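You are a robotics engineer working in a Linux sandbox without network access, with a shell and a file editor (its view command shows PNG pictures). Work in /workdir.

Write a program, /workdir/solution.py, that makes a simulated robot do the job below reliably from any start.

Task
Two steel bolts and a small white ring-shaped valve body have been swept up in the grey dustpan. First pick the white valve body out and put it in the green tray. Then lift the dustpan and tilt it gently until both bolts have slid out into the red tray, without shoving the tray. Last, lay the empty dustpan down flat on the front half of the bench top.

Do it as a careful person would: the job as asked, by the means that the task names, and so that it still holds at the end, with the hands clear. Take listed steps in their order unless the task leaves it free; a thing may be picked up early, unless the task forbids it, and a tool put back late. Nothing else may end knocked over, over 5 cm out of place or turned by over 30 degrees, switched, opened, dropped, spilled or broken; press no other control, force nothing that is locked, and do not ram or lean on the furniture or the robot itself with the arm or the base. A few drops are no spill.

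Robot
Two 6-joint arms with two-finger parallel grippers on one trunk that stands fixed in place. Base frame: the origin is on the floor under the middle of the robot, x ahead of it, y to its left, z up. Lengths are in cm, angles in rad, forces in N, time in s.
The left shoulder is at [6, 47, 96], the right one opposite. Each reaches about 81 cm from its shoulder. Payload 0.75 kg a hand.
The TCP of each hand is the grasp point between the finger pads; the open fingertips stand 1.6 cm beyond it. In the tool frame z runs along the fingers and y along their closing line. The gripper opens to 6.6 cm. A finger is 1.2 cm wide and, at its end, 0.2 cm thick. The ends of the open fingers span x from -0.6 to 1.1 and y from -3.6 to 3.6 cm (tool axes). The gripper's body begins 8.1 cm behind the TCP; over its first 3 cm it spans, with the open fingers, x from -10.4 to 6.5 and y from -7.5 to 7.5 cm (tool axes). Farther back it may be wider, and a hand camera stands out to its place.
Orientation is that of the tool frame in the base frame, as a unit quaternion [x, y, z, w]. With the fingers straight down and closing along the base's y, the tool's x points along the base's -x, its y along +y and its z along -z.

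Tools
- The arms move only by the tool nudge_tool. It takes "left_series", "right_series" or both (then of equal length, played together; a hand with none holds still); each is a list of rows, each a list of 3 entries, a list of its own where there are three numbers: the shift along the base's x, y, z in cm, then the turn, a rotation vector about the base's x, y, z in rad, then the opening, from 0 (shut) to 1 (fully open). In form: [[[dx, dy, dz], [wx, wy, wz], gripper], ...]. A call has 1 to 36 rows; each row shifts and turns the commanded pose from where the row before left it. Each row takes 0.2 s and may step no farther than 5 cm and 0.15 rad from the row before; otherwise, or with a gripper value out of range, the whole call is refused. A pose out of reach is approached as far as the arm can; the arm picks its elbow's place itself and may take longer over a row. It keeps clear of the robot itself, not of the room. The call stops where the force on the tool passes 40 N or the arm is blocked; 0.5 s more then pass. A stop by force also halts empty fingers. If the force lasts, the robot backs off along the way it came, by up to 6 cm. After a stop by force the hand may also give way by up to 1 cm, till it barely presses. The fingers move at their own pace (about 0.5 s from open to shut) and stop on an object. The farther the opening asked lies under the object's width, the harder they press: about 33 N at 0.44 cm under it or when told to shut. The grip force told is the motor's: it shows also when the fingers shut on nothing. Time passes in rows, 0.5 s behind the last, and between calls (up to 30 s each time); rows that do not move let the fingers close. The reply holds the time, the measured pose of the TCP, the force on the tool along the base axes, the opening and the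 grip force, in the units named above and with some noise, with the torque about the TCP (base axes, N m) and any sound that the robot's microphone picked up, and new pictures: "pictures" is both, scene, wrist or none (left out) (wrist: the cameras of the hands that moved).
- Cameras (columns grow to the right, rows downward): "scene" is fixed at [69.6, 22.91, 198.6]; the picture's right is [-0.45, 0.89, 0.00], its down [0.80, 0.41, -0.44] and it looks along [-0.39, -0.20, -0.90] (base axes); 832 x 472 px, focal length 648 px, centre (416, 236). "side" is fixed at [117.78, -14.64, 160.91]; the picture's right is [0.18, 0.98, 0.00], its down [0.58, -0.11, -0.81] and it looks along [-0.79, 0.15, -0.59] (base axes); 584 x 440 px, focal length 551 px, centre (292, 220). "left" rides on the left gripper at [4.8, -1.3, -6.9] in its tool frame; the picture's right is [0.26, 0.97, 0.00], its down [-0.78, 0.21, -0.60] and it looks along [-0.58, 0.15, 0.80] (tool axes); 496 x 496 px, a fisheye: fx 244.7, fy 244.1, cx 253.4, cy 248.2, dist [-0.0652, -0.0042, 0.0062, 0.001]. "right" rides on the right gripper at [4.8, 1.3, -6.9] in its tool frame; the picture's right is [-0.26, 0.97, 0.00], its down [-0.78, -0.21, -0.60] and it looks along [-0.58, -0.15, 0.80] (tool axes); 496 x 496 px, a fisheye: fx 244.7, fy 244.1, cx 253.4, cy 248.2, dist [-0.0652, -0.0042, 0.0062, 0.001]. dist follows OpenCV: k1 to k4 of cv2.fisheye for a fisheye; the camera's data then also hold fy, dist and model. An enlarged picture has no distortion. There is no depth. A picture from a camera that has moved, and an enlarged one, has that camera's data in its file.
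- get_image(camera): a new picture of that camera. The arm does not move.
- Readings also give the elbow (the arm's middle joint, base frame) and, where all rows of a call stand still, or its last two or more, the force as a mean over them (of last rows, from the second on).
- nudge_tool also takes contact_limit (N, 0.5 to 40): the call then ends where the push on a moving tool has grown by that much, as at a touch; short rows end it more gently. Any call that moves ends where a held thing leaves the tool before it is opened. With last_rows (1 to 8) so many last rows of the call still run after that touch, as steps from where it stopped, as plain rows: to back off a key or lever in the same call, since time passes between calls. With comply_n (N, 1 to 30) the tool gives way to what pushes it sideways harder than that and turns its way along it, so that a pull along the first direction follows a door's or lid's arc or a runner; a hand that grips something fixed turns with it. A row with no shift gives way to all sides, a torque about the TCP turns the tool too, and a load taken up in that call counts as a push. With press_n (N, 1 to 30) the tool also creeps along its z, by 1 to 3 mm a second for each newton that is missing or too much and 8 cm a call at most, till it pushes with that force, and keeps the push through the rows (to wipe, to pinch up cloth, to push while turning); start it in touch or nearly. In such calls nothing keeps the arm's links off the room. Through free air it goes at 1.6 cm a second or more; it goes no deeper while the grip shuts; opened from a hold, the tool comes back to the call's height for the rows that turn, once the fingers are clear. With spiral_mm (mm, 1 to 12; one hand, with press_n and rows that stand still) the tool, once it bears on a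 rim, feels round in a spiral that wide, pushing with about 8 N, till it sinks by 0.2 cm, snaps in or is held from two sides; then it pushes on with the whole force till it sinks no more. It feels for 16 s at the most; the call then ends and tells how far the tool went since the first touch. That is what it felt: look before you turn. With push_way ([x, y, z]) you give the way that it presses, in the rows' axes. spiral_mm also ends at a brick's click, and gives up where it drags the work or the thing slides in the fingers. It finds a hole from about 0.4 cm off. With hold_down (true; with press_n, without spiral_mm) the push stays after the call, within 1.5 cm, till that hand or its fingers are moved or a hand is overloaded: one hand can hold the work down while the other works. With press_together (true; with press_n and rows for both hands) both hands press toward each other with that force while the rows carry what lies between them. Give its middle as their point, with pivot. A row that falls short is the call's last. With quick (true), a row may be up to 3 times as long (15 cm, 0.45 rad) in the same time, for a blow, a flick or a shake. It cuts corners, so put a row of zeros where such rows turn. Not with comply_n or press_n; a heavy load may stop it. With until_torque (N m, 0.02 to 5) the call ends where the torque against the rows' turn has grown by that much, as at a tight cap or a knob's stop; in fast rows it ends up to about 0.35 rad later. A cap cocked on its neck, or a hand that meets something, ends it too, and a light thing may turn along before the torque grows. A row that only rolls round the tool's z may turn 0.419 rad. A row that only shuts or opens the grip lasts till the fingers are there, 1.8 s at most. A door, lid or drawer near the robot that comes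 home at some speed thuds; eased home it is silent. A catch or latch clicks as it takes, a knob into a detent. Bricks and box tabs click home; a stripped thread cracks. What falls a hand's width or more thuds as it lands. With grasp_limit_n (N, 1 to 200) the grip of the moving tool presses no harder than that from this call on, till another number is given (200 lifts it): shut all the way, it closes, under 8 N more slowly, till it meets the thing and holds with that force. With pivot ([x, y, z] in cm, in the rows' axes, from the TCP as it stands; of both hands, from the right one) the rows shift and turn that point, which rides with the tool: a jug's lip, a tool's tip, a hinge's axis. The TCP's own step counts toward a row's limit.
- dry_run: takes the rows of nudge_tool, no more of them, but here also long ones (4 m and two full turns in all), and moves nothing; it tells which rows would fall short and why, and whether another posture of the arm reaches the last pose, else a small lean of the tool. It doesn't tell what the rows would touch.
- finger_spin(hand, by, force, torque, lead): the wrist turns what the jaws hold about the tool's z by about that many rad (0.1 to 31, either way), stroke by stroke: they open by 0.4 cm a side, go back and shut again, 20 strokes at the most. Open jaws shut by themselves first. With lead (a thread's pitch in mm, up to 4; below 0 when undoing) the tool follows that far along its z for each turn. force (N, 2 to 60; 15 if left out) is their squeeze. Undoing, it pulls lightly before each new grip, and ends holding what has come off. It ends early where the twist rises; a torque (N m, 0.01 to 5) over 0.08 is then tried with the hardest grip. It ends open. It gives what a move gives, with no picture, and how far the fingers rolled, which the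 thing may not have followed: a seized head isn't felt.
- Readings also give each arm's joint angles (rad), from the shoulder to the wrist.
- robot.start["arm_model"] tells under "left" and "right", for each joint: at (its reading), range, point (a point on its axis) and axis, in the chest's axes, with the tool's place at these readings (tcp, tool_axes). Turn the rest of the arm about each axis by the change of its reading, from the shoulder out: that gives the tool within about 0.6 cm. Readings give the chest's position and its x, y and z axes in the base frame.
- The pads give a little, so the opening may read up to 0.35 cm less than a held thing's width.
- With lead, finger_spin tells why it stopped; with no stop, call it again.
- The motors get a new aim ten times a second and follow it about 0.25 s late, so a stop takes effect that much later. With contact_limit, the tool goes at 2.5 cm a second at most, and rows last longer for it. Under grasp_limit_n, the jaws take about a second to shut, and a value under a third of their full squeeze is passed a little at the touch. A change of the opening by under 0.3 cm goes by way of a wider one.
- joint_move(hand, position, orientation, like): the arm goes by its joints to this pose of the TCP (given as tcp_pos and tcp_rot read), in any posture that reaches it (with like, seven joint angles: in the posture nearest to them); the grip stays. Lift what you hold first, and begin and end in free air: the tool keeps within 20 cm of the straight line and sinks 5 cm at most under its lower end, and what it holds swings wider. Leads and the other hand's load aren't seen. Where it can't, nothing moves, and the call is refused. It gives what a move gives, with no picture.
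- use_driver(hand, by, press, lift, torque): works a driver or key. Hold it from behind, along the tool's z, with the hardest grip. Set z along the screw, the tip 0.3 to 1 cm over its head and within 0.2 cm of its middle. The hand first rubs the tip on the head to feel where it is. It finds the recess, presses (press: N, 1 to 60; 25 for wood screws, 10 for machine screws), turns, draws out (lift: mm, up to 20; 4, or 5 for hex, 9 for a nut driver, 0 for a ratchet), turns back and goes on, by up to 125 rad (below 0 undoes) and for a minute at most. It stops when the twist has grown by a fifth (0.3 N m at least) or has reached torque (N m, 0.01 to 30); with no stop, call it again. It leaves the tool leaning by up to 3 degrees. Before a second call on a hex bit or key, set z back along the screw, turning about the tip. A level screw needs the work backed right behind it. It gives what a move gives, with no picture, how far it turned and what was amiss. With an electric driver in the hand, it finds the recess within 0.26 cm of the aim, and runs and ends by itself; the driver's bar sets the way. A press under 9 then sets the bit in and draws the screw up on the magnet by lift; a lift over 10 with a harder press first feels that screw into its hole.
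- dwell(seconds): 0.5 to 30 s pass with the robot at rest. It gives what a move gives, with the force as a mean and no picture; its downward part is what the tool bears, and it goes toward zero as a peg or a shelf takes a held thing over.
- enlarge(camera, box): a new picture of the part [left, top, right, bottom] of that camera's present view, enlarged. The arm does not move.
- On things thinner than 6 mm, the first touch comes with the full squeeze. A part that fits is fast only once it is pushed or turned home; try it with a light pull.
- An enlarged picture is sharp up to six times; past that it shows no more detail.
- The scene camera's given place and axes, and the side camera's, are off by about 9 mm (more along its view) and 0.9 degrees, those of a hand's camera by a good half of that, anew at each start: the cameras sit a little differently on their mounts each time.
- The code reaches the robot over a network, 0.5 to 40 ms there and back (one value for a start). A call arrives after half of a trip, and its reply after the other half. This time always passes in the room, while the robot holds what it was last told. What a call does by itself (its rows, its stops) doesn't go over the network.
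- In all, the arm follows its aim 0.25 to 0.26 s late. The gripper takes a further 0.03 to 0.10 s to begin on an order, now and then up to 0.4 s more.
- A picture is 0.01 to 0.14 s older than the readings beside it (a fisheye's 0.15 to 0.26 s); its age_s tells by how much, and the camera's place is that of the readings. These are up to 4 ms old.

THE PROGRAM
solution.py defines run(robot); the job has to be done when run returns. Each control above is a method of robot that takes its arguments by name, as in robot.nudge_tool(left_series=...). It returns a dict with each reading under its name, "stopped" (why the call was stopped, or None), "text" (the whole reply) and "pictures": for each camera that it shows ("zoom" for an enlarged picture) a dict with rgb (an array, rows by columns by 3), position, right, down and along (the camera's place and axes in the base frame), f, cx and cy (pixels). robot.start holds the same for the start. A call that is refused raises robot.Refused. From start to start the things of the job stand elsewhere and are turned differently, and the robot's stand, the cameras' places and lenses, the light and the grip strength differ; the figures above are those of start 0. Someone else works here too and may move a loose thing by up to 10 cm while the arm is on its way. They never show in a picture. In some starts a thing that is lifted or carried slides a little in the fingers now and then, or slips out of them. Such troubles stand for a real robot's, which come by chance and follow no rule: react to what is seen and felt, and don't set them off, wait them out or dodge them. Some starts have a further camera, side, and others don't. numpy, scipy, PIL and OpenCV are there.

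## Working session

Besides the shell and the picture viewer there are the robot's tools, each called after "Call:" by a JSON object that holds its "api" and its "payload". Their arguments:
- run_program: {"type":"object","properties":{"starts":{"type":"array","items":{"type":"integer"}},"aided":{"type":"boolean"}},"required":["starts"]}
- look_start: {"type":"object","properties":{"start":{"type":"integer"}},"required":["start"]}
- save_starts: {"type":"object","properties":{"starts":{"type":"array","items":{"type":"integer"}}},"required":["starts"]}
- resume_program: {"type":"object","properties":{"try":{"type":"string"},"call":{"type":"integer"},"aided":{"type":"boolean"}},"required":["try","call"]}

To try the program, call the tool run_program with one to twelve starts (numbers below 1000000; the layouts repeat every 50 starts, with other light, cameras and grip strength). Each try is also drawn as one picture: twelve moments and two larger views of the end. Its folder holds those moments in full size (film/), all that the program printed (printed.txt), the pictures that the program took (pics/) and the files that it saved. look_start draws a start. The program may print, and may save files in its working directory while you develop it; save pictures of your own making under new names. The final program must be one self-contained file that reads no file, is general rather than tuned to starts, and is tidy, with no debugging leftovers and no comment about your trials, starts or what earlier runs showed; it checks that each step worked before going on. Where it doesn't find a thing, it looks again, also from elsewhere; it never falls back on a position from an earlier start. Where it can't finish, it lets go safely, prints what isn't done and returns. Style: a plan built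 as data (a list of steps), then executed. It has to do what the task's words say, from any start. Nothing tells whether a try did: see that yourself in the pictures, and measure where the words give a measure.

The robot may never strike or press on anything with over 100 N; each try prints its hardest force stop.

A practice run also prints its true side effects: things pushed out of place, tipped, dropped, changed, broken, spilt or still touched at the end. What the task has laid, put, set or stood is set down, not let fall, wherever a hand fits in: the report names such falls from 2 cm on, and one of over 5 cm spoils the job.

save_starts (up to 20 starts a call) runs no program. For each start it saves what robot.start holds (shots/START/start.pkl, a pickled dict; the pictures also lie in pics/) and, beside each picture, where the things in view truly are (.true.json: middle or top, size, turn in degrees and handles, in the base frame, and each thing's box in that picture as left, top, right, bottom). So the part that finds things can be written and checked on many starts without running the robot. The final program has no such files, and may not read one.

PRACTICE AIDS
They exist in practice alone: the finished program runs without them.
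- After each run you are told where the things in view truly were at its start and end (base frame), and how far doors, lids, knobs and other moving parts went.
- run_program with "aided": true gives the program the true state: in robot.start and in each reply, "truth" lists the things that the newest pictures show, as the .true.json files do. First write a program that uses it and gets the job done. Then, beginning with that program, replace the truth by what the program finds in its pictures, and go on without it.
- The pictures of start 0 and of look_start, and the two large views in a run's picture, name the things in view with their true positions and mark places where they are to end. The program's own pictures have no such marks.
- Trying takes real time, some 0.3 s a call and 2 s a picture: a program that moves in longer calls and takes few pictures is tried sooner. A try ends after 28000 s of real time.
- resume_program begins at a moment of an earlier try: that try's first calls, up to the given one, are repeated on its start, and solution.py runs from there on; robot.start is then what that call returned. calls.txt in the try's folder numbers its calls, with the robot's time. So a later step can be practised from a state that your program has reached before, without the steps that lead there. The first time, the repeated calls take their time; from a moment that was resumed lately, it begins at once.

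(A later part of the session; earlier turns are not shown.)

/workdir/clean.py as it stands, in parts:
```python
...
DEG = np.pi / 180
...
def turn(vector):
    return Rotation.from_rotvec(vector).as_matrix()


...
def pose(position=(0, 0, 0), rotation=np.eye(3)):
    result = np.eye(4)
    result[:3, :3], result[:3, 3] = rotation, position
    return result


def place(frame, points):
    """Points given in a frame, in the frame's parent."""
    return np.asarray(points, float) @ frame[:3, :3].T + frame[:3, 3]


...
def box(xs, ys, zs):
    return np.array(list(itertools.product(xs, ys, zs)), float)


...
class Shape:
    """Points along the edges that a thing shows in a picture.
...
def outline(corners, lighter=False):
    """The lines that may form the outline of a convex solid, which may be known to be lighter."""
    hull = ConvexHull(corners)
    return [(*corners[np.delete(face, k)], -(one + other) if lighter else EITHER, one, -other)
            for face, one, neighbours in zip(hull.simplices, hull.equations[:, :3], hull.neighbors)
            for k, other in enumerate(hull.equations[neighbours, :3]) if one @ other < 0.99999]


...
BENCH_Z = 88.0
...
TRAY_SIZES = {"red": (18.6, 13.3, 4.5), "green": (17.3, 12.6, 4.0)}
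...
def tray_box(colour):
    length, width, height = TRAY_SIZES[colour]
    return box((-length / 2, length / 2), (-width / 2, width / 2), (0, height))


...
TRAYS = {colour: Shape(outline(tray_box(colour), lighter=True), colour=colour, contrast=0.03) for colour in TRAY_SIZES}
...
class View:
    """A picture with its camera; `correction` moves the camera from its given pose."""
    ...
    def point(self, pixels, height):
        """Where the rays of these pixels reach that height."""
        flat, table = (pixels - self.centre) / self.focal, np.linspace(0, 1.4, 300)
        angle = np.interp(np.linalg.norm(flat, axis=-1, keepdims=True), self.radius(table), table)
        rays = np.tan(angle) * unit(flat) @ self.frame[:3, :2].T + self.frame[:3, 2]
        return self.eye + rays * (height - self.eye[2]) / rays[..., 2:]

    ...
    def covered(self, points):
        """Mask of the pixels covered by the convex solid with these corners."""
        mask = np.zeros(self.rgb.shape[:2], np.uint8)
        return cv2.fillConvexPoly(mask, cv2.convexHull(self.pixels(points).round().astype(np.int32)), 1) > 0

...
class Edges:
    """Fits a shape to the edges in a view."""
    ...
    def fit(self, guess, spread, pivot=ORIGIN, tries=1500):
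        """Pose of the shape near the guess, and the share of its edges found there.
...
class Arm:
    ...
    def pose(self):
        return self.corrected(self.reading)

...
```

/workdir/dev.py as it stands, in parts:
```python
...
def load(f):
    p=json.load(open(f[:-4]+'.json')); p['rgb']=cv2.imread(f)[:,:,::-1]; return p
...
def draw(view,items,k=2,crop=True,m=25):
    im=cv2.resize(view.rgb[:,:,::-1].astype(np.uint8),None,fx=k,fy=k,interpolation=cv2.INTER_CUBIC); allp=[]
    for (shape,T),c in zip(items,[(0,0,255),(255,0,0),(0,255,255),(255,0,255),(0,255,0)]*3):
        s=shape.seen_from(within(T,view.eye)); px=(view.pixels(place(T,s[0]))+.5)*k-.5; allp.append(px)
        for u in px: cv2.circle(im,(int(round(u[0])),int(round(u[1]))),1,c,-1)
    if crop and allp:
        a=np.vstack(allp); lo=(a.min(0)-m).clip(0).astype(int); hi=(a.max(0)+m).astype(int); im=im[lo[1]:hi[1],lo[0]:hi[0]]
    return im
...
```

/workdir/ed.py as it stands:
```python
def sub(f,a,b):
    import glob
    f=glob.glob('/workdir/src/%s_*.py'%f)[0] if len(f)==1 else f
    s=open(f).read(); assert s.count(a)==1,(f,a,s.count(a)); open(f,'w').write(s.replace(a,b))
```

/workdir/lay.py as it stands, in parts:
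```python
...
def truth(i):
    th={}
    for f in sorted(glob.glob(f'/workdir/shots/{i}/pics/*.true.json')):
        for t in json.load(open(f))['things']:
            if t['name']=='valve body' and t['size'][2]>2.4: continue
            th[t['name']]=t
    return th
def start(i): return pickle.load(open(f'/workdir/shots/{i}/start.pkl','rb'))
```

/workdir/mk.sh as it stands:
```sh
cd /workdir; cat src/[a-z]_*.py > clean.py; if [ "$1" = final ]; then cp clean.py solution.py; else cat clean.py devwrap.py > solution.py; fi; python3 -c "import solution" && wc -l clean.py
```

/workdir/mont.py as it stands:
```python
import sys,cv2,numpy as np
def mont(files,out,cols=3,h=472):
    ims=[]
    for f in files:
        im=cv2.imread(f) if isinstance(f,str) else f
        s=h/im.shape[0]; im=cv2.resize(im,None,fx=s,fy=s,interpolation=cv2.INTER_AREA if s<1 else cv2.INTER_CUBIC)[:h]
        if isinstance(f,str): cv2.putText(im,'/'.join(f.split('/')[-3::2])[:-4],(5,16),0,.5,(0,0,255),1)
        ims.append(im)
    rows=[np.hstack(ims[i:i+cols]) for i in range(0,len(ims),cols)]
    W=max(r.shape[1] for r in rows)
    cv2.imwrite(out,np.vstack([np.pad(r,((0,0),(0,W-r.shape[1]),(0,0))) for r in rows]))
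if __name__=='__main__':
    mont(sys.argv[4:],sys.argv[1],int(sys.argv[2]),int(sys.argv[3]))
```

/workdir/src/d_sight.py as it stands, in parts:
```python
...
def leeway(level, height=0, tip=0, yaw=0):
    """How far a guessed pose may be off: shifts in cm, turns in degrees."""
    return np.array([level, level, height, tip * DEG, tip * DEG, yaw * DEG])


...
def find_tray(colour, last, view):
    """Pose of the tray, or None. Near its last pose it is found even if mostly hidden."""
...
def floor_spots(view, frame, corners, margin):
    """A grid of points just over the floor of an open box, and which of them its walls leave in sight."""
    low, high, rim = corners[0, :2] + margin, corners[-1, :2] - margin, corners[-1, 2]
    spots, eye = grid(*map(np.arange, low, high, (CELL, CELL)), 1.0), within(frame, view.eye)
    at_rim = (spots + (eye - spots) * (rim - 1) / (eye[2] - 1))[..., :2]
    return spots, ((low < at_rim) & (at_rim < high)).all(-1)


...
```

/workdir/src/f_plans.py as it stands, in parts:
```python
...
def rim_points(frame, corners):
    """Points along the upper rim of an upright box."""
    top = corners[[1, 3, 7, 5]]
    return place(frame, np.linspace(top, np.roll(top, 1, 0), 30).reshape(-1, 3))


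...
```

View /workdir/pics/b.png

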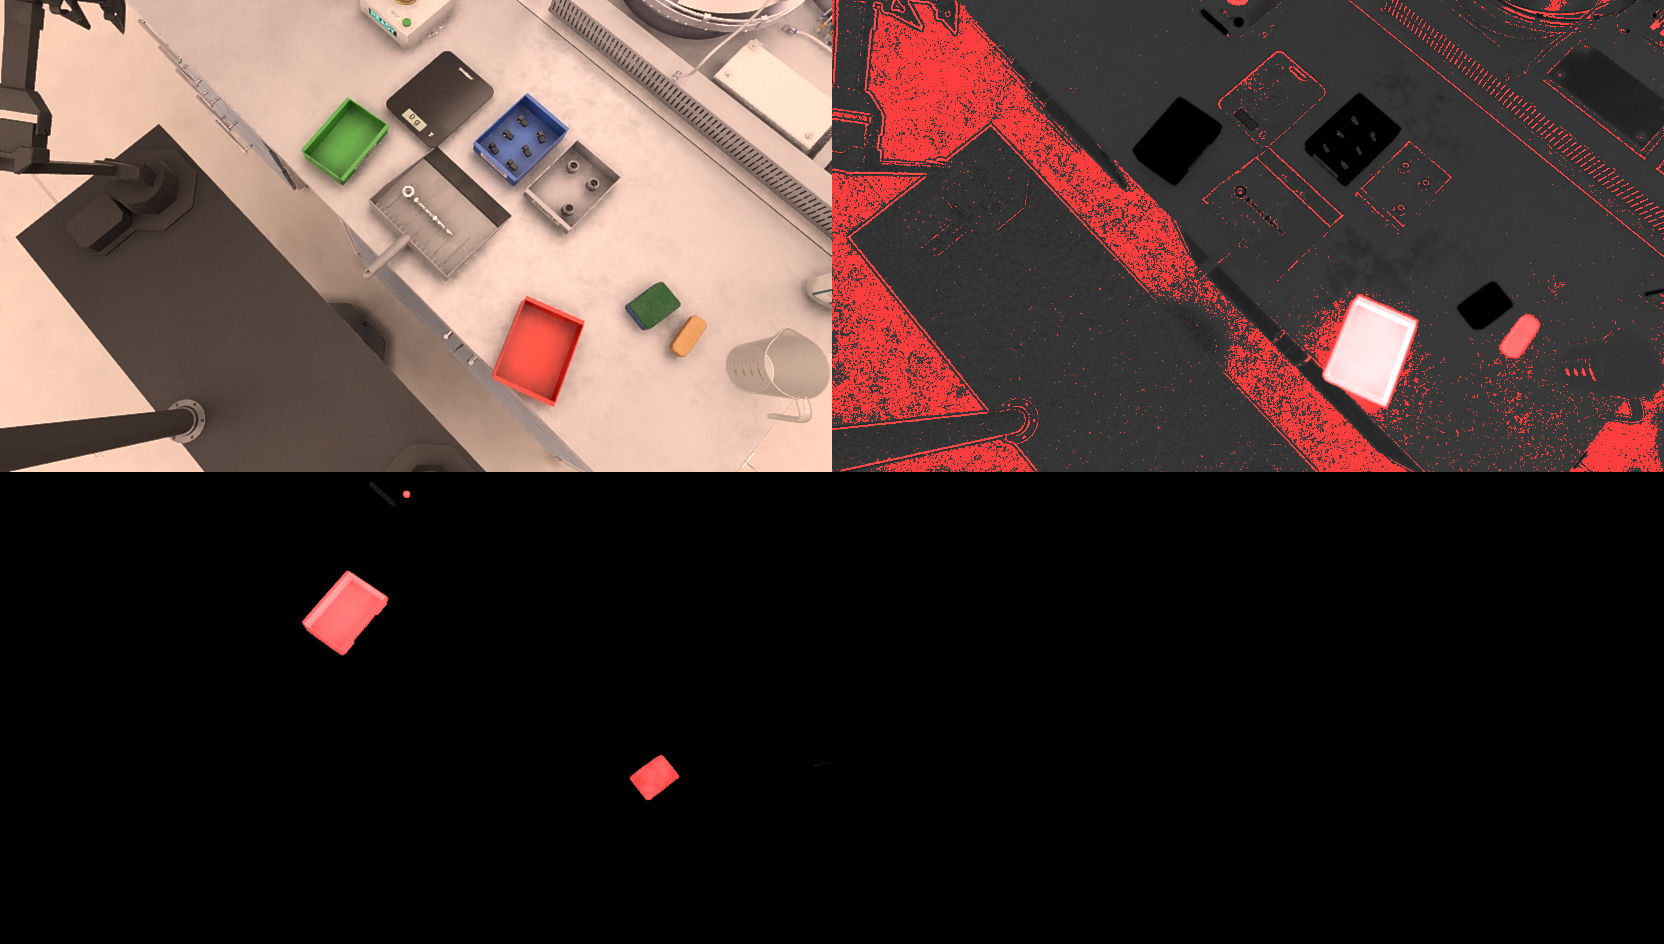

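```bash
cd /workdir && cat lay.py; cat > t4.py <<'E'
from dev import *
def wb(rgb):
    low=rgb.min(2); m=(low>=np.percentile(low,60))&(rgb.max(2)<250)
    w=np.median(rgb[m]/rgb[m].mean(1,keepdims=True),0); return w,m.mean()
for i in range(40):
    s=start(i)
    print(i,*[(c,)+tuple(np.round(x,2) for x in wb(np.asarray(s['pictures'][c]['rgb'],np.float32))) for c in('scene','left','right')])
for f in sorted(glob.glob('runs/015_start18/pics/*.png'))[:24]:
    print(f[-14:],wb(load(f)['rgb'].astype(np.float32)))
E
python3 t4.py | sed 's/array//g; s/dtype=float32//g; s/np.float64//g'
```

```text
import pickle,json,glob,os,numpy as np
def truth(i):
    th={}
    for f in sorted(glob.glob(f'/workdir/shots/{i}/pics/*.true.json')):
        for t in json.load(open(f))['things']:
            if t['name']=='valve body' and t['size'][2]>2.4: continue
            th[t['name']]=t
    return th
def start(i): return pickle.load(open(f'/workdir/shots/{i}/start.pkl','rb'))
0 ('scene', ([1.01, 1.  , 0.99], ), (0.4)) ('left', ([1.01, 1.  , 0.99], ), (0.38)) ('right', ([1.02, 0.99, 0.99], ), (0.38))
1 ('scene', ([1.01, 1.  , 1.  ], ), (0.4)) ('left', ([1.04, 0.99, 0.98], ), (0.39)) ('right', ([1.  , 0.99, 1.01], ), (0.4))
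2 ('scene', ([0.95, 1.  , 1.05], ), (0.41)) ('left', ([0.96, 0.99, 1.05], ), (0.36)) ('right', ([0.99, 0.99, 1.02], ), (0.4))
3 ('scene', ([1.02, 1.  , 0.98], ), (0.4)) ('left', ([0.99, 1.  , 1.  ], ), (0.36)) ('right', ([0.99, 1.01, 1.  ], ), (0.4))
4 ('scene', ([1.09, 0.97, 0.94], ), (0.4)) ('left', ([1.01, 1.  , 1.  ], ), (0.4)) ('right', ([0.98, 0.99, 1.02], ), (0.4))
5 ('scene', ([1.04, 1.  , 0.95], ), (0.41)) ('left', ([1.01, 1.  , 0.99], ), (0.4)) ('right', ([1.01, 1.  , 0.99], ), (0.3))
6 ('scene', ([1.02, 1.  , 0.98], ), (0.4)) ('left', ([0.99, 1.01, 1.  ], ), (0.4)) ('right', ([1.01, 1.  , 0.99], ), (0.27))
7 ('scene', ([1.01, 1.  , 0.99], ), (0.42)) ('left', ([1.02, 0.99, 0.99], ), (0.4)) ('right', ([1., 1., 1.], ), (0.4))
8 ('scene', ([1.02, 1.  , 0.98], ), (0.4)) ('left', ([1.02, 0.99, 0.98], ), (0.4)) ('right', ([0.99, 1.  , 1.  ], ), (0.27))
9 ('scene', ([1.03, 1.  , 0.97], ), (0.4)) ('left', ([0.99, 1.01, 1.  ], ), (0.4)) ('right', ([0.99, 0.99, 1.02], ), (0.23))
10 ('scene', ([1.05, 1.  , 0.95], ), (0.4)) ('left', ([0.99, 1.01, 1.  ], ), (0.32)) ('right', ([0.98, 1.  , 1.02], ), (0.4))
11 ('scene', ([nan, nan, nan], ), (0.0)) ('left', ([0.99, 1.01, 1.  ], ), (0.4)) ('right', ([1.01, 0.99, 1.  ], ), (0.38))
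12 ('scene', ([1.02, 0.99, 0.99], ), (0.4)) ('left', ([1.01, 0.99, 1.  ], ), (0.4)) ('right', ([1.04, 0.98, 0.98], ), (0.37))
13 ('scene', ([1.  , 0.99, 1.02], ), (0.4)) ('left', ([0.97, 0.99, 1.04], ), (0.4)) ('right', ([0.98, 0.99, 1.03], ), (0.4))
14 ('scene', ([0.97, 0.99, 1.04], ), (0.4)) ('left', ([0.99, 0.99, 1.01], ), (0.39)) ('right', ([1.07, 0.98, 0.95], ), (0.32))
15 ('scene', ([1.  , 0.99, 1.01], ), (0.41)) ('left', ([0.97, 1.  , 1.04], ), (0.32)) ('right', ([0.99, 0.99, 1.02], ), (0.4))
16 ('scene', ([0.99, 1.  , 1.02], ), (0.4)) ('left', ([1., 1., 1.], ), (0.4)) ('right', ([0.99, 1.  , 1.01], ), (0.39))
17 ('scene', ([1.  , 0.99, 1.  ], ), (0.4)) ('left', ([0.99, 0.99, 1.01], ), (0.4)) ('right', ([0.97, 0.99, 1.04], ), (0.2))
18 ('scene', ([1.15, 0.97, 0.88], ), (0.27)) ('left', ([1.03, 1.  , 0.98], ), (0.4)) ('right', ([1., 1., 1.], ), (0.4))
19 ('scene', ([1.  , 0.99, 1.  ], ), (0.41)) ('left', ([1.03, 0.99, 0.98], ), (0.4)) ('right', ([1., 1., 1.], ), (0.32))
20 ('scene', ([1.02, 0.99, 0.99], ), (0.38)) ('left', ([1.01, 0.99, 1.  ], ), (0.39)) ('right', ([0.99, 1.  , 1.02], ), (0.4))
21 ('scene', ([0.88, 1.02, 1.1 ], ), (0.07)) ('left', ([0.98, 1.  , 1.02], ), (0.38)) ('right', ([1., 1., 1.], ), (0.4))
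22 ('scene', ([1.03, 1.  , 0.97], ), (0.42)) ('left', ([1.01, 1.  , 0.99], ), (0.4)) ('right', ([1.  , 1.  , 0.99], ), (0.36))
23 ('scene', ([0.97, 1.  , 1.03], ), (0.4)) ('left', ([1.04, 0.99, 0.98], ), (0.4)) ('right', ([1.01, 1.  , 0.99], ), (0.4))
24 ('scene', ([1.01, 1.  , 1.  ], ), (0.41)) ('left', ([1., 1., 1.], ), (0.4)) ('right', ([1.04, 0.99, 0.98], ), (0.4))
25 ('scene', ([1.  , 0.99, 1.01], ), (0.41)) ('left', ([1.01, 0.99, 1.  ], ), (0.4)) ('right', ([0.99, 0.99, 1.01], ), (0.24))
26 ('scene', ([1.03, 1.  , 0.98], ), (0.41)) ('left', ([0.99, 1.  , 1.01], ), (0.4)) ('right', ([1.02, 0.99, 0.99], ), (0.4))
27 ('scene', ([1.07, 0.99, 0.94], ), (0.41)) ('left', ([1.02, 0.99, 0.99], ), (0.4)) ('right', ([1.06, 0.99, 0.96], ), (0.4))
28 ('scene', ([1.  , 0.99, 1.01], ), (0.4)) ('left', ([1.  , 0.99, 1.01], ), (0.4)) ('right', ([0.98, 0.99, 1.03], ), (0.39))
29 ('scene', ([1.02, 1.  , 0.97], ), (0.4)) ('left', ([1.03, 0.99, 0.98], ), (0.39)) ('right', ([0.98, 1.01, 1.01], ), (0.21))
30 ('scene', ([1., 1., 1.], ), (0.08)) ('left', ([0.98, 1.  , 1.02], ), (0.15)) ('right', ([0.99, 1.01, 1.01], ), (0.39))
31 ('scene', ([1.  , 1.  , 1.01], ), (0.39)) ('left', ([1.04, 0.99, 0.97], ), (0.4)) ('right', ([1.02, 1.  , 0.99], ), (0.4))
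32 ('scene', ([1.01, 1.  , 0.99], ), (0.4)) ('left', ([1.02, 1.  , 0.98], ), (0.4)) ('right', ([1.01, 0.99, 1.  ], ), (0.4))
33 ('scene', ([1.01, 1.  , 0.99], ), (0.32)) ('left', ([0.98, 1.  , 1.01], ), (0.4)) ('right', ([1.01, 1.  , 1.  ], ), (0.39))
34 ('scene', ([1.02, 1.  , 0.98], ), (0.39)) ('left', ([0.97, 1.  , 1.03], ), (0.38)) ('right', ([1.  , 0.99, 1.01], ), (0.4))
35 ('scene', ([1.02, 1.  , 0.98], ), (0.4)) ('left', ([1.03, 1.  , 0.98], ), (0.4)) ('right', ([1., 1., 1.], ), (0.4))
36 ('scene', ([0.99, 1.01, 1.01], ), (0.39)) ('left', ([1.02, 1.  , 0.99], ), (0.4)) ('right', ([1.05, 0.99, 0.96], ), (0.4))
37 ('scene', ([0.96, 1.01, 1.02], ), (0.41)) ('left', ([1.03, 1.  , 0.97], ), (0.28)) ('right', ([1.02, 0.99, 0.98], ), (0.4))
38 ('scene', ([0.99, 1.01, 1.  ], ), (0.4)) ('left', ([0.99, 1.  , 1.  ], ), (0.4)) ('right', ([0.97, 1.01, 1.02], ), (0.35))
39 ('scene', ([1.  , 0.99, 1.01], ), (0.39)) ('left', ([1.  , 0.99, 1.01], ), (0.4)) ('right', ([1., 1., 1.], ), (0.4))
s/000_left.png (([1.03, 1.  , 0.98], ), (0.398636674037461))
/000_right.png (([1., 1., 1.], ), (0.3992341961498439))
/000_scene.png (([1.15, 0.97, 0.88], ), (0.2735673688070404))
s/000_side.png (([0.96, 1.  , 1.03], ), (0.3832580946450809))
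/003_scene.png (([1.15, 0.97, 0.88], ), (0.28246465531290743))
s/004_zoom.png (([1.15, 0.97, 0.88], ), (0.3266633393089961))
/005_scene.png (([1.15, 0.97, 0.88], ), (0.2842904579530639))
s/006_zoom.png (([1.15, 0.97, 0.88], ), (0.32665315352020863))
s/007_zoom.png (([1.15, 0.97, 0.88], ), (0.3604419613754889))
/010_right.png (([1., 1., 1.], ), (0.294432069458897))
s/012_zoom.png (([1.15, 0.97, 0.88], ), (0.415284794654498))
s/014_left.png (([1.02, 1.  , 0.98], ), (0.40041704604578565))
s/017_zoom.png (([1.15, 0.97, 0.88], ), (0.3268059403520209))
s/021_left.png (([1.03, 1.  , 0.98], ), (0.4024534989594173))
s/025_left.png (([1.03, 1.  , 0.98], ), (0.3955027315296566))
s/027_left.png (([1.03, 1.  , 0.98], ), (0.40059996097814776))
s/034_zoom.png (([1.15, 0.97, 0.88], ), (0.4005637834093872))
s/038_left.png (([1.02, 1.  , 0.95], ), (0.38058500260145683))
s/047_zoom.png (([1.15, 0.97, 0.88], ), (0.39803006844850064))
/048_scene.png (([1.15, 0.97, 0.88], ), (0.28464441411342895))
s/049_zoom.png (([1.15, 0.97, 0.88], ), (0.3272948582138201))
s/050_zoom.png (([1.15, 0.97, 0.88], ), (0.3669226694915254))
/053_right.png (([1., 1., 1.], ), (0.4009617260665973))
s/057_zoom.png (([1.15, 0.97, 0.88], ), (0.3301443326271186))
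numpy/_core/fromnumeric.py:3860: RuntimeWarning: Mean of empty slice.
  return _methods._mean(a, axis=axis, dtype=dtype,
numpy/_core/_methods.py:136: RuntimeWarning: invalid value encountered in divide
  ret = um.true_divide(
```

```bash
cd /workdir && cat > e1.py <<'E'
from ed import sub
sub('c','''        """How far red or green stands out over the other two channels."""
        own = {"red": 0, "green": 1}[colour]
        lead = self.rgb[..., own] - np.delete(self.rgb, own, 2).max(2)
        return (lead / (self.rgb.max(2) + 30)).clip(0)
''','''        """How far red or green stands out over the other two channels, without the camera's colour cast."""
        exposed = self.rgb[self.rgb.max(2) < 250] + 1
        pale = exposed[exposed.min(1) >= np.percentile(exposed.min(1), 60)]
        rgb = (self.rgb * np.median(pale.max(1, keepdims=True) / pale, 0).clip(1, 1.4)).clip(0, 255)
        own = {"red": 0, "green": 1}[colour]
        return ((rgb[..., own] - np.delete(rgb, own, 2).max(2)) / (rgb.max(2) + 30)).clip(0)
''')
E
python3 e1.py; cat > t4.py <<'E'
from dev import *
ims=[]
for i in range(40):
    s=start(i); v=View(s['pictures']['scene']); out=[i]
    for colour,name in(('red','scrap tray'),('green','passed tray')):
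        tint,corners=v.tint(colour),tray_box(colour)
        labels,_=ndimage.label(tint>0.15); r=find_tray(colour,None,v); got=0
        for label in np.argsort(-np.bincount(labels.ravel())[1:])[:3] + 1:
            spots = v.point(np.argwhere(labels == label)[:, ::-1], BENCH_Z + corners[:, 2].mean())
            middle, sides, angle = cv2.minAreaRect(spots[:, :2].astype(np.float32))
            if min(sides) > 11.5 and 15 < max(sides) < 28:
                yaw = (angle + 90 * (sides[1] > sides[0])) * DEG
                T,sh=Edges(v,TRAYS[colour]).fit(pose((*middle, BENCH_Z), turn(yaw * Z)), leeway(1, yaw=5))
                inside = labels[v.covered(place(T, corners * (1.06, 1.08, 1))) & (labels > 0)]
                out+=[colour,'%.1fx%.1f'%tuple(sorted(sides)),'sh %.2f'%sh,'in %.3f'%(len(inside)/np.isin(labels, np.unique(inside)).sum()),'tint %.2f'%np.median(tint[labels==label])]; got=1
                if r is None: ims.append(draw(v,[(TRAYS[colour],T)],4))
        if r is None: out.append('NONE%d'%got)
    print(*out)
mont(ims,'pics/b.png',3,400)
E
python3 t4.py
```

```text
0 red 13.8x20.3 sh 0.75 in 1.000 tint 0.57 green 13.0x18.1 sh 0.73 in 1.000 tint 0.34
1 red 14.5x19.1 sh 0.90 in 1.000 tint 0.53 green 13.3x17.7 sh 0.69 in 1.000 tint 0.38
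2 red 14.1x19.0 sh 0.68 in 1.000 tint 0.53 green 12.8x18.2 sh 0.59 in 1.000 tint 0.38 NONE1
3 red 14.2x19.6 sh 0.98 in 1.000 tint 0.53 green 13.2x17.9 sh 0.66 in 1.000 tint 0.37
4 red 14.9x19.5 sh 0.89 in 1.000 tint 0.56 green 13.0x17.8 sh 0.97 in 1.000 tint 0.34
5 red 14.0x20.6 sh 0.89 in 1.000 tint 0.59 green 12.9x17.7 sh 0.91 in 1.000 tint 0.36
6 red 15.0x19.1 sh 0.67 in 1.000 tint 0.54 green 13.2x17.8 sh 0.68 in 1.000 tint 0.37
7 red 15.3x19.1 sh 0.87 in 1.000 tint 0.58 green 12.9x17.8 sh 0.62 in 1.000 tint 0.36
8 red 15.1x19.4 sh 0.90 in 1.000 tint 0.53 green 13.1x17.8 sh 0.67 in 1.000 tint 0.37
9 red 14.5x19.4 sh 0.92 in 1.000 tint 0.56 green 12.9x17.5 sh 0.93 in 1.000 tint 0.35
10 red 14.2x19.6 sh 0.76 in 1.000 tint 0.53 green 13.1x19.0 sh 0.91 in 1.000 tint 0.39
11 red 15.8x19.3 sh 0.88 in 1.000 tint 0.58 green 13.0x18.3 sh 0.92 in 1.000 tint 0.35
12 red 14.6x20.2 sh 0.80 in 1.000 tint 0.57 green 13.1x18.2 sh 0.91 in 1.000 tint 0.36
13 red 14.7x19.7 sh 0.92 in 1.000 tint 0.56 green 13.0x18.8 sh 0.87 in 1.000 tint 0.39
14 red 15.9x19.6 sh 0.75 in 1.000 tint 0.56 green 13.2x18.5 sh 0.88 in 1.000 tint 0.36
15 red 13.9x19.3 sh 0.72 in 1.000 tint 0.55 green 12.8x17.7 sh 0.64 in 1.000 tint 0.35
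16 red 15.3x19.4 sh 0.88 in 1.000 tint 0.57 green 12.9x18.3 sh 0.90 in 1.000 tint 0.38
17 red 14.0x19.5 sh 0.72 in 1.000 tint 0.53 green 12.9x18.8 sh 0.80 in 1.000 tint 0.39
18 red 14.4x19.5 sh 0.94 in 1.000 tint 0.51 green 13.5x18.5 sh 0.66 in 1.000 tint 0.39
19 red 15.5x19.2 sh 0.90 in 1.000 tint 0.58 green 12.8x17.5 sh 0.93 in 1.000 tint 0.35
20 red 15.4x19.6 sh 0.57 in 1.000 tint 0.56 NONE1 green 13.2x18.3 sh 0.95 in 1.000 tint 0.37
21 red 13.9x20.0 sh 0.79 in 1.000 tint 0.56 green 12.8x18.1 sh 0.84 in 1.000 tint 0.36
22 red 15.5x19.5 sh 0.70 in 1.000 tint 0.59 green 12.6x18.2 sh 0.54 in 1.000 tint 0.34 NONE1
23 red 14.4x19.7 sh 0.76 in 1.000 tint 0.55 green 13.0x18.6 sh 0.92 in 1.000 tint 0.37
24 red 15.1x21.5 sh 0.75 in 1.000 tint 0.59 green 13.2x18.1 sh 0.91 in 1.000 tint 0.33
25 red 14.6x19.5 sh 0.82 in 1.000 tint 0.55 green 13.2x18.1 sh 1.00 in 1.000 tint 0.35
26 red 14.5x19.1 sh 0.86 in 1.000 tint 0.53 green 13.0x18.2 sh 0.67 in 1.000 tint 0.36
27 red 14.3x20.4 sh 0.73 in 1.000 tint 0.59 green 13.1x18.6 sh 0.89 in 1.000 tint 0.32
28 red 14.0x19.3 sh 0.96 in 1.000 tint 0.52 green 13.0x18.4 sh 0.90 in 1.000 tint 0.37
29 red 14.1x19.4 sh 0.96 in 1.000 tint 0.52 green 13.0x18.7 sh 0.91 in 1.000 tint 0.38
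30 red 14.0x19.4 sh 0.96 in 1.000 tint 0.52 green 13.7x18.0 sh 0.66 in 1.000 tint 0.40
31 red 13.8x19.8 sh 0.74 in 1.000 tint 0.56 green 12.9x17.7 sh 0.63 in 1.000 tint 0.36
32 red 14.0x19.5 sh 0.80 in 1.000 tint 0.52 green 13.5x18.2 sh 0.77 in 1.000 tint 0.38
33 red 13.9x20.1 sh 0.74 in 1.000 tint 0.58 green 12.8x17.9 sh 0.82 in 1.000 tint 0.36
34 red 15.0x19.4 sh 0.75 in 1.000 tint 0.55 green 13.1x18.3 sh 0.93 in 1.000 tint 0.36
35 red 15.4x19.2 sh 0.75 in 1.000 tint 0.55 green 12.9x17.9 sh 0.88 in 1.000 tint 0.35
36 red 14.6x20.0 sh 0.80 in 1.000 tint 0.56 green 13.2x18.4 sh 0.95 in 1.000 tint 0.36
37 red 15.0x19.1 sh 0.87 in 1.000 tint 0.57 green 13.2x17.8 sh 0.81 in 1.000 tint 0.34
38 red 14.0x20.6 sh 0.90 in 1.000 tint 0.57 green 12.9x18.3 sh 0.84 in 1.000 tint 0.38
39 red 13.9x19.2 sh 0.95 in 1.000 tint 0.51 green 13.2x18.6 sh 0.80 in 1.000 tint 0.37
```

```bash
cd /workdir && python3 -c "
from lay import *
import collections
for n in('scrap tray','passed tray','dustpan','valve body','bolt'):
    print(n,collections.Counter(tuple(truth(i)[n]['size']) for i in range(40) if n in truth(i)))
print([round(truth(i)['passed tray']['yaw']) for i in range(40)])
print([round(truth(i)['scrap tray']['yaw']) for i in range(40)])
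"
```

```text
scrap tray Counter({(13.3, 18.6, 4.5): 40})
passed tray Counter({(17.3, 12.6, 4.0): 40})
dustpan Counter({(34.3, 24.5, 6.4): 40})
valve body Counter({(2.6, 2.6, 2.3): 40})
bolt Counter({(5.8, 2.0, 1.7): 40})
[-133, -131, -95, -15, 78, -90, 133, 12, 85, -178, 128, 147, 124, 101, -78, -110, -84, 146, 9, 102, -106, 145, -161, 133, -110, -112, -14, 2, 80, -78, -8, 84, -165, 174, -66, 79, -103, -111, -49, 128]
[-21, 94, -95, -163, 54, 157, 166, -94, 66, 33, 171, 68, -175, -69, 48, 0, -101, 116, 111, -115, -83, 174, 30, 119, 140, 25, 68, 138, -134, -69, 46, 170, -156, -26, -92, 80, 19, -86, -41, -126]
```

View /workdir/pics/b.png

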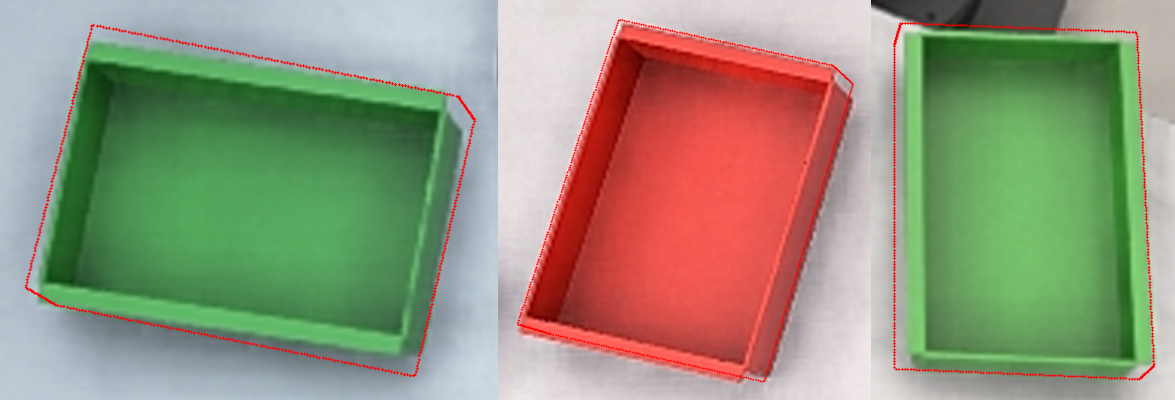

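```bash
cd /workdir && python3 mont.py pics/b.png 3 600 runs/015_start18/pics/010_right.png runs/015_start18/pics/014_left.png runs/015_start18/pics/038_left.png runs/015_start18/pics/047_zoom.png runs/015_start18/pics/007_zoom.png
```

```text
(no output)
```

View /workdir/pics/b.png

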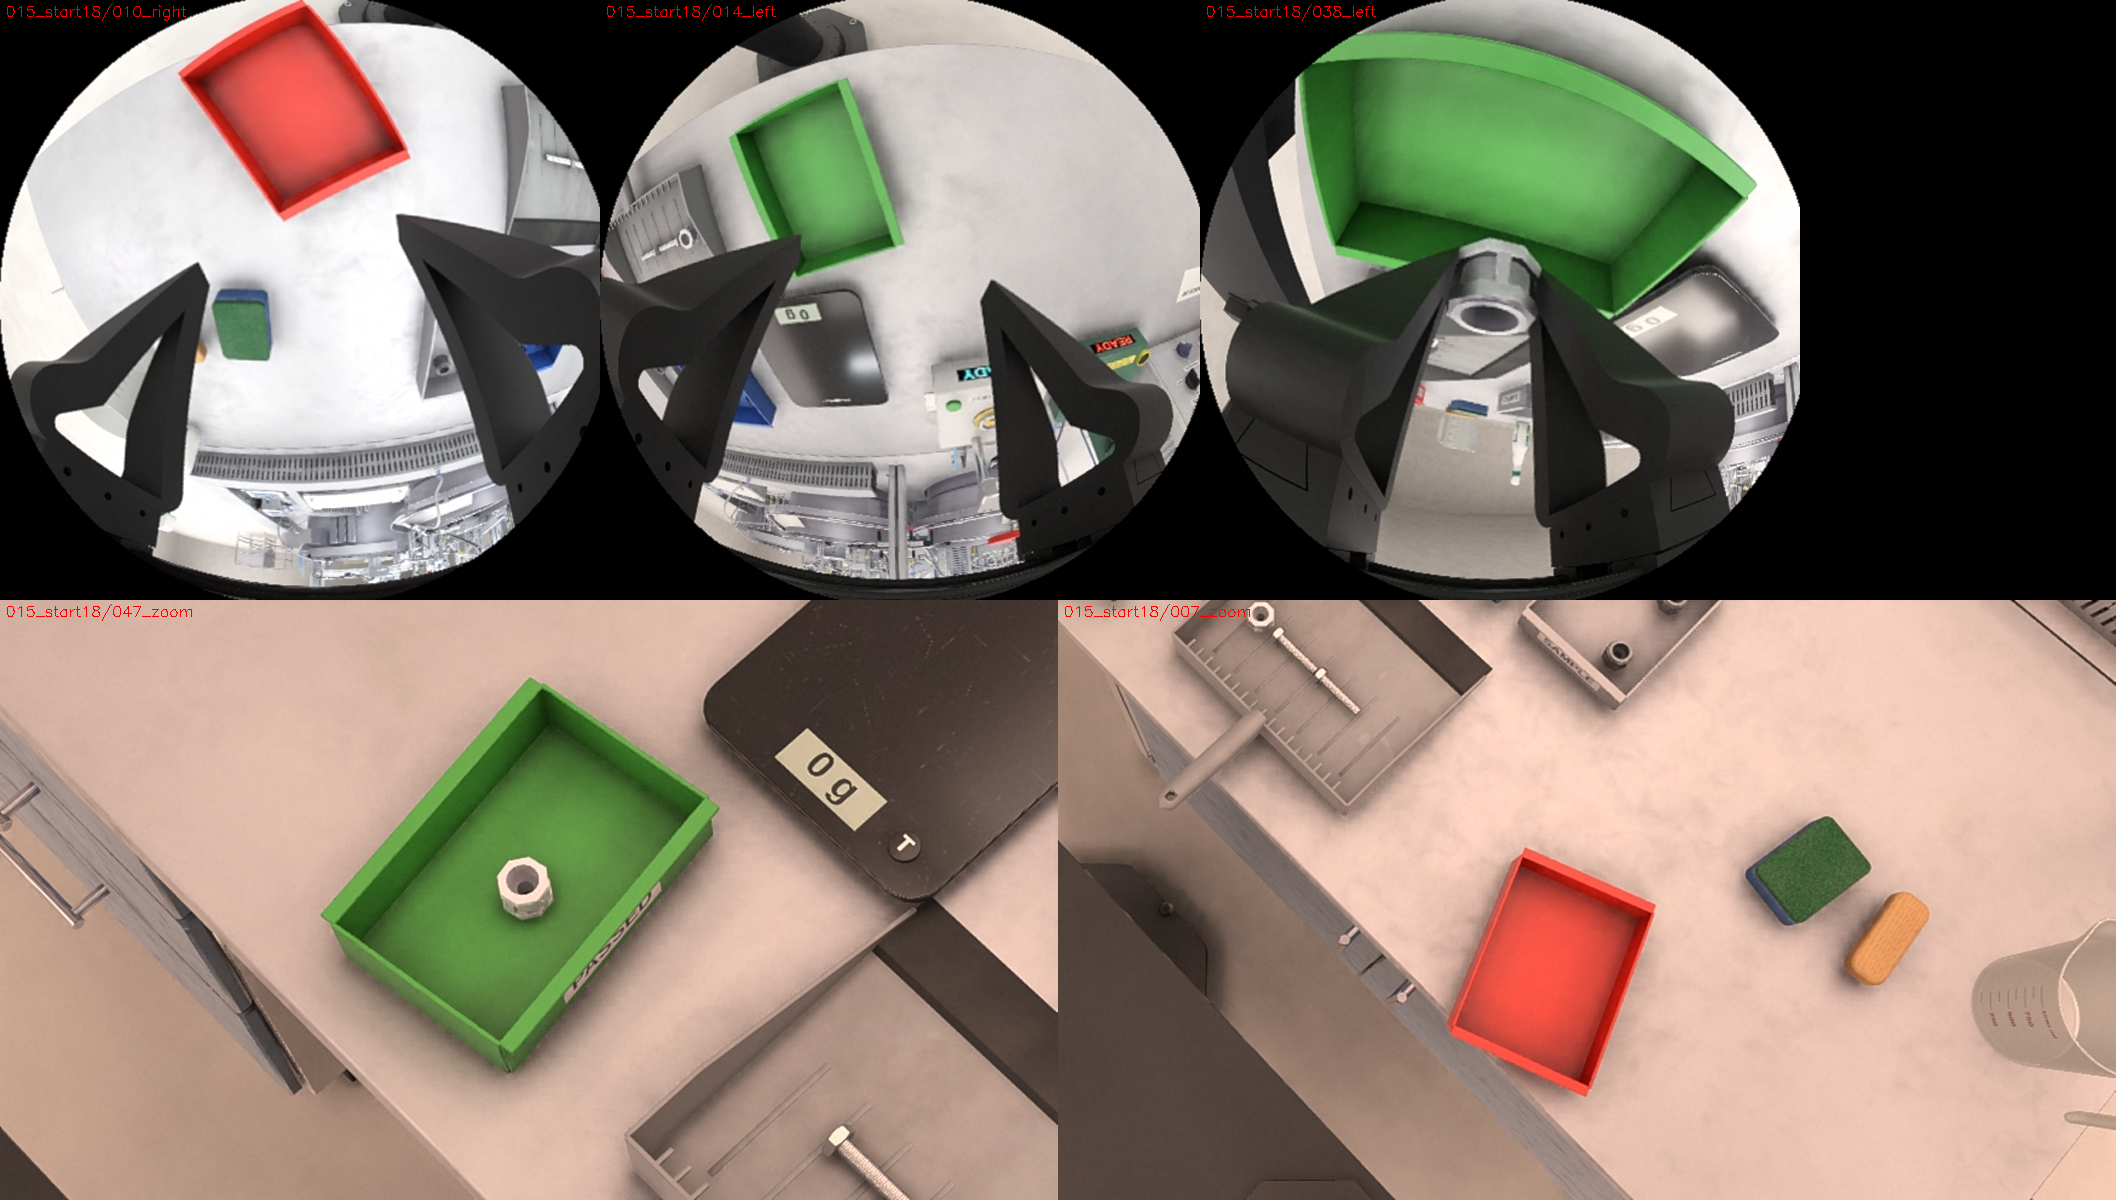

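```bash
cd /workdir && cat > e1.py <<'E'
from ed import sub
sub('b','''TRAY_SIZES = {"red": (18.6, 13.3, 4.5), "green": (17.3, 12.6, 4.0)}
''','''TRAY_BOXES = {"red": box((-8.5, 8.5), (-6.5, 6.5), (0, 4.5)), "green": box((-8.5, 8.5), (-5.5, 5.5), (0, 4.0))}
TRAY_FLANGES = {"red": 0.8 * X, "green": 0.8 * Y}
''')
sub('b','''def tray_box(colour):
    length, width, height = TRAY_SIZES[colour]
    return box((-length / 2, length / 2), (-width / 2, width / 2), (0, height))
''','''def tray_corners(colour):
    """The outer corners of a tray, which has flanges on two sides of its rim."""
    corners = TRAY_BOXES[colour]
    return corners + np.sign(corners * corners[:, 2:]) * TRAY_FLANGES[colour]
''')
sub('b','''TRAYS = {colour: Shape(outline(tray_box(colour), lighter=True), colour=colour, contrast=0.03) for colour in TRAY_SIZES}
''','''TRAYS = {colour: Shape(outline(tray_corners(colour), lighter=True), colour=colour, contrast=0.03)
         for colour in TRAY_BOXES}


''')
sub('d','view.tint(colour), tray_box(colour)','view.tint(colour), tray_corners(colour)')
sub('d','floor_spots(view, tray, tray_box(colour), 0.6)','floor_spots(view, tray, TRAY_BOXES[colour], 0.3)')
sub('f','''rim = rim_points(tray, tray_box("green"))''','''rim = rim_points(tray, TRAY_BOXES["green"])''')
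sub('f','''np.array(TRAY_SIZES["red"][:2]) / 2 - 0.6''','''TRAY_BOXES["red"][-1, :2] - 0.3''')
sub('f','''rim_points(trays["green"], tray_box("green"))''','''rim_points(trays["green"], tray_corners("green"))''')
sub('g','rim_points(tray, tray_box(colour))','rim_points(tray, tray_corners(colour))')
sub('g','tray_box("red")','tray_corners("red")')
E
python3 e1.py; sed -i 's/tray_box/tray_corners/; s/^mont.*//' t4.py; python3 t4.py | awk '{print $1,$5,$13,$18}' | tr '\n' ';'
```

```text
0 0.83 0.98 ;1 0.99 1.00 ;2 0.92 0.91 ;3 0.53 sh 0.37;4 0.52 sh 0.34;5 0.78 1.00 ;6 0.64 0.97 ;7 0.96 0.97 ;8 0.98 0.96 ;9 0.98 0.94 ;10 0.49 sh 0.39;11 1.00 0.96 ;12 0.70 0.97 ;13 0.49 sh 0.39;14 0.50 sh 0.36;15 0.72 0.97 ;16 0.64 0.99 ;17 0.95 0.95 ;18 0.72 0.93 ;19 0.99 0.95 ;20 0.51 sh 0.37;21 0.85 0.90 ;22 0.95 0.95 ;23 0.79 0.96 ;24 0.52 sh 0.33;25 0.56 sh 0.35;26 0.97 0.93 ;27 0.70 0.86 ;28 0.92 0.97 ;29 0.99 0.98 ;30 0.70 0.90 ;31 0.70 0.95 ;32 0.55 sh 0.38;33 0.97 0.97 ;34 0.61 0.97 ;35 0.84 0.97 ;36 0.55 sh 0.36;37 0.99 0.96 ;38 0.74 0.93 ;39 0.68 0.89 ;
```

```bash
cd /workdir && echo "mont(ims,'pics/b.png',4,400)" >> t4.py; python3 t4.py | grep NONE
```

```text
3 red 14.2x19.6 sh 0.53 in 0.996 tint 0.53 NONE1 green 13.2x17.9 sh 0.78 in 1.000 tint 0.37
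4 red 14.9x19.5 sh 0.52 in 1.000 tint 0.56 NONE1 green 13.0x17.8 sh 0.85 in 1.000 tint 0.34
10 red 14.2x19.6 sh 0.49 in 0.990 tint 0.53 NONE1 green 13.1x19.0 sh 0.96 in 1.000 tint 0.39
13 red 14.7x19.7 sh 0.49 in 1.000 tint 0.56 NONE1 green 13.0x18.8 sh 0.97 in 1.000 tint 0.39
14 red 15.9x19.6 sh 0.50 in 0.998 tint 0.56 NONE1 green 13.2x18.5 sh 0.74 in 1.000 tint 0.36
20 red 15.4x19.6 sh 0.51 in 0.999 tint 0.56 NONE1 green 13.2x18.3 sh 0.83 in 1.000 tint 0.37
24 red 15.1x21.5 sh 0.52 in 0.975 tint 0.59 NONE1 green 13.2x18.1 sh 0.70 in 0.998 tint 0.33
25 red 14.6x19.5 sh 0.56 in 1.000 tint 0.55 NONE1 green 13.2x18.1 sh 0.78 in 1.000 tint 0.35
32 red 14.0x19.5 sh 0.55 in 0.997 tint 0.52 NONE1 green 13.5x18.2 sh 1.00 in 1.000 tint 0.38
36 red 14.6x20.0 sh 0.55 in 1.000 tint 0.56 NONE1 green 13.2x18.4 sh 0.72 in 1.000 tint 0.36
```

View /workdir/pics/b.png

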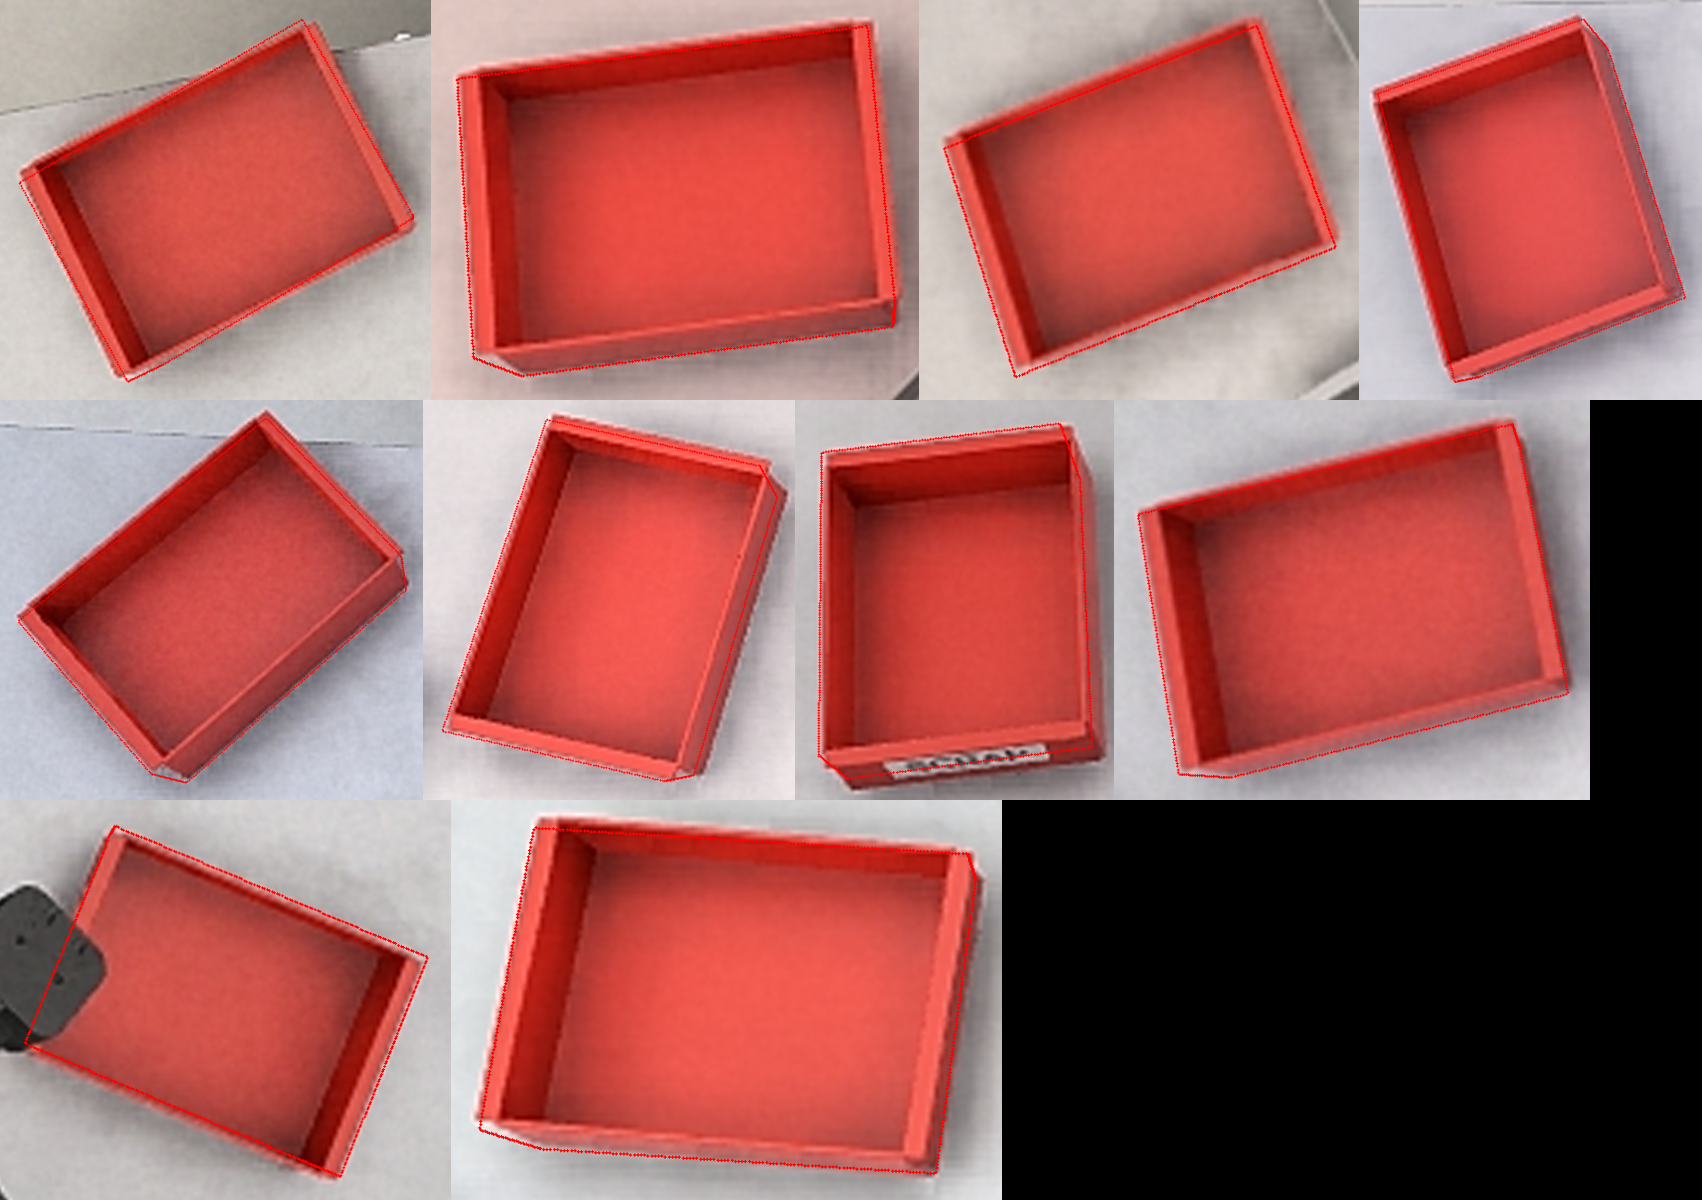

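```bash
cd /workdir && cat > e1.py <<'E'
from ed import sub
sub('b','''TRAY_BOXES = {"red": box((-8.5, 8.5), (-6.5, 6.5), (0, 4.5)), "green": box((-8.5, 8.5), (-5.5, 5.5), (0, 4.0))}
TRAY_FLANGES = {"red": 0.8 * X, "green": 0.8 * Y}
''','''TRAY_BOXES = {"red": box((-8.65, 8.65), (-6.65, 6.65), (0, 4.5)), "green": box((-8.6, 8.6), (-5.6, 5.6), (0, 4.0))}
TRAY_FLANGES = {"red": 0.7 * X, "green": 0.7 * Y}
''')
sub('c','.clip(0, 0.3) if','.clip(0, 0.42) if')
sub('d','(0.2 if guess is last else 0.6)','(0.2 if guess is last else 0.45)')
sub('d','TRAY_BOXES[colour], 0.3)','TRAY_BOXES[colour], 0.45)')
E
python3 e1.py; sed -i 's/^mont.*//' t4.py; python3 t4.py | awk '{print $1,$5,$7,$13,$15,$18}' | tr '\n' ';'
```

```text
0 0.95 1.000 0.99 1.000 ;1 0.93 1.000 0.97 1.000 ;2 0.86 1.000 0.70 1.000 ;3 0.79 1.000 0.97 1.000 ;4 0.90 1.000 0.99 1.000 ;5 0.92 1.000 0.97 1.000 ;6 0.86 1.000 0.95 1.000 ;7 0.87 1.000 0.91 1.000 ;8 0.95 1.000 0.92 1.000 ;9 0.95 1.000 0.94 1.000 ;10 0.95 1.000 0.93 1.000 ;11 0.93 1.000 0.89 1.000 ;12 0.93 1.000 0.97 1.000 ;13 0.99 1.000 0.96 1.000 ;14 0.97 1.000 0.97 1.000 ;15 0.92 1.000 0.94 1.000 ;16 0.95 1.000 0.94 1.000 ;17 0.90 1.000 0.91 1.000 ;18 0.99 1.000 0.84 1.000 ;19 0.93 1.000 0.90 1.000 ;20 0.97 1.000 0.99 1.000 ;21 0.94 1.000 0.84 1.000 ;22 0.92 1.000 0.86 1.000 ;23 0.96 1.000 0.91 1.000 ;24 0.58 0.998 0.92 1.000 ;25 0.96 1.000 0.97 1.000 ;26 0.90 1.000 0.88 1.000 ;27 0.93 1.000 0.97 1.000 ;28 0.97 1.000 0.94 1.000 ;29 0.96 1.000 0.92 1.000 ;30 0.92 1.000 0.76 1.000 ;31 0.94 1.000 0.94 1.000 ;32 0.87 1.000 0.97 1.000 ;33 0.97 1.000 0.93 1.000 ;34 0.96 1.000 0.97 1.000 ;35 0.73 1.000 0.94 1.000 ;36 0.99 1.000 1.00 1.000 ;37 0.86 1.000 0.95 1.000 ;38 0.90 1.000 0.88 1.000 ;39 0.92 1.000 0.86 1.000 ;
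```

```bash
cd /workdir && sh mk.sh
```

```text
1058 clean.py
```

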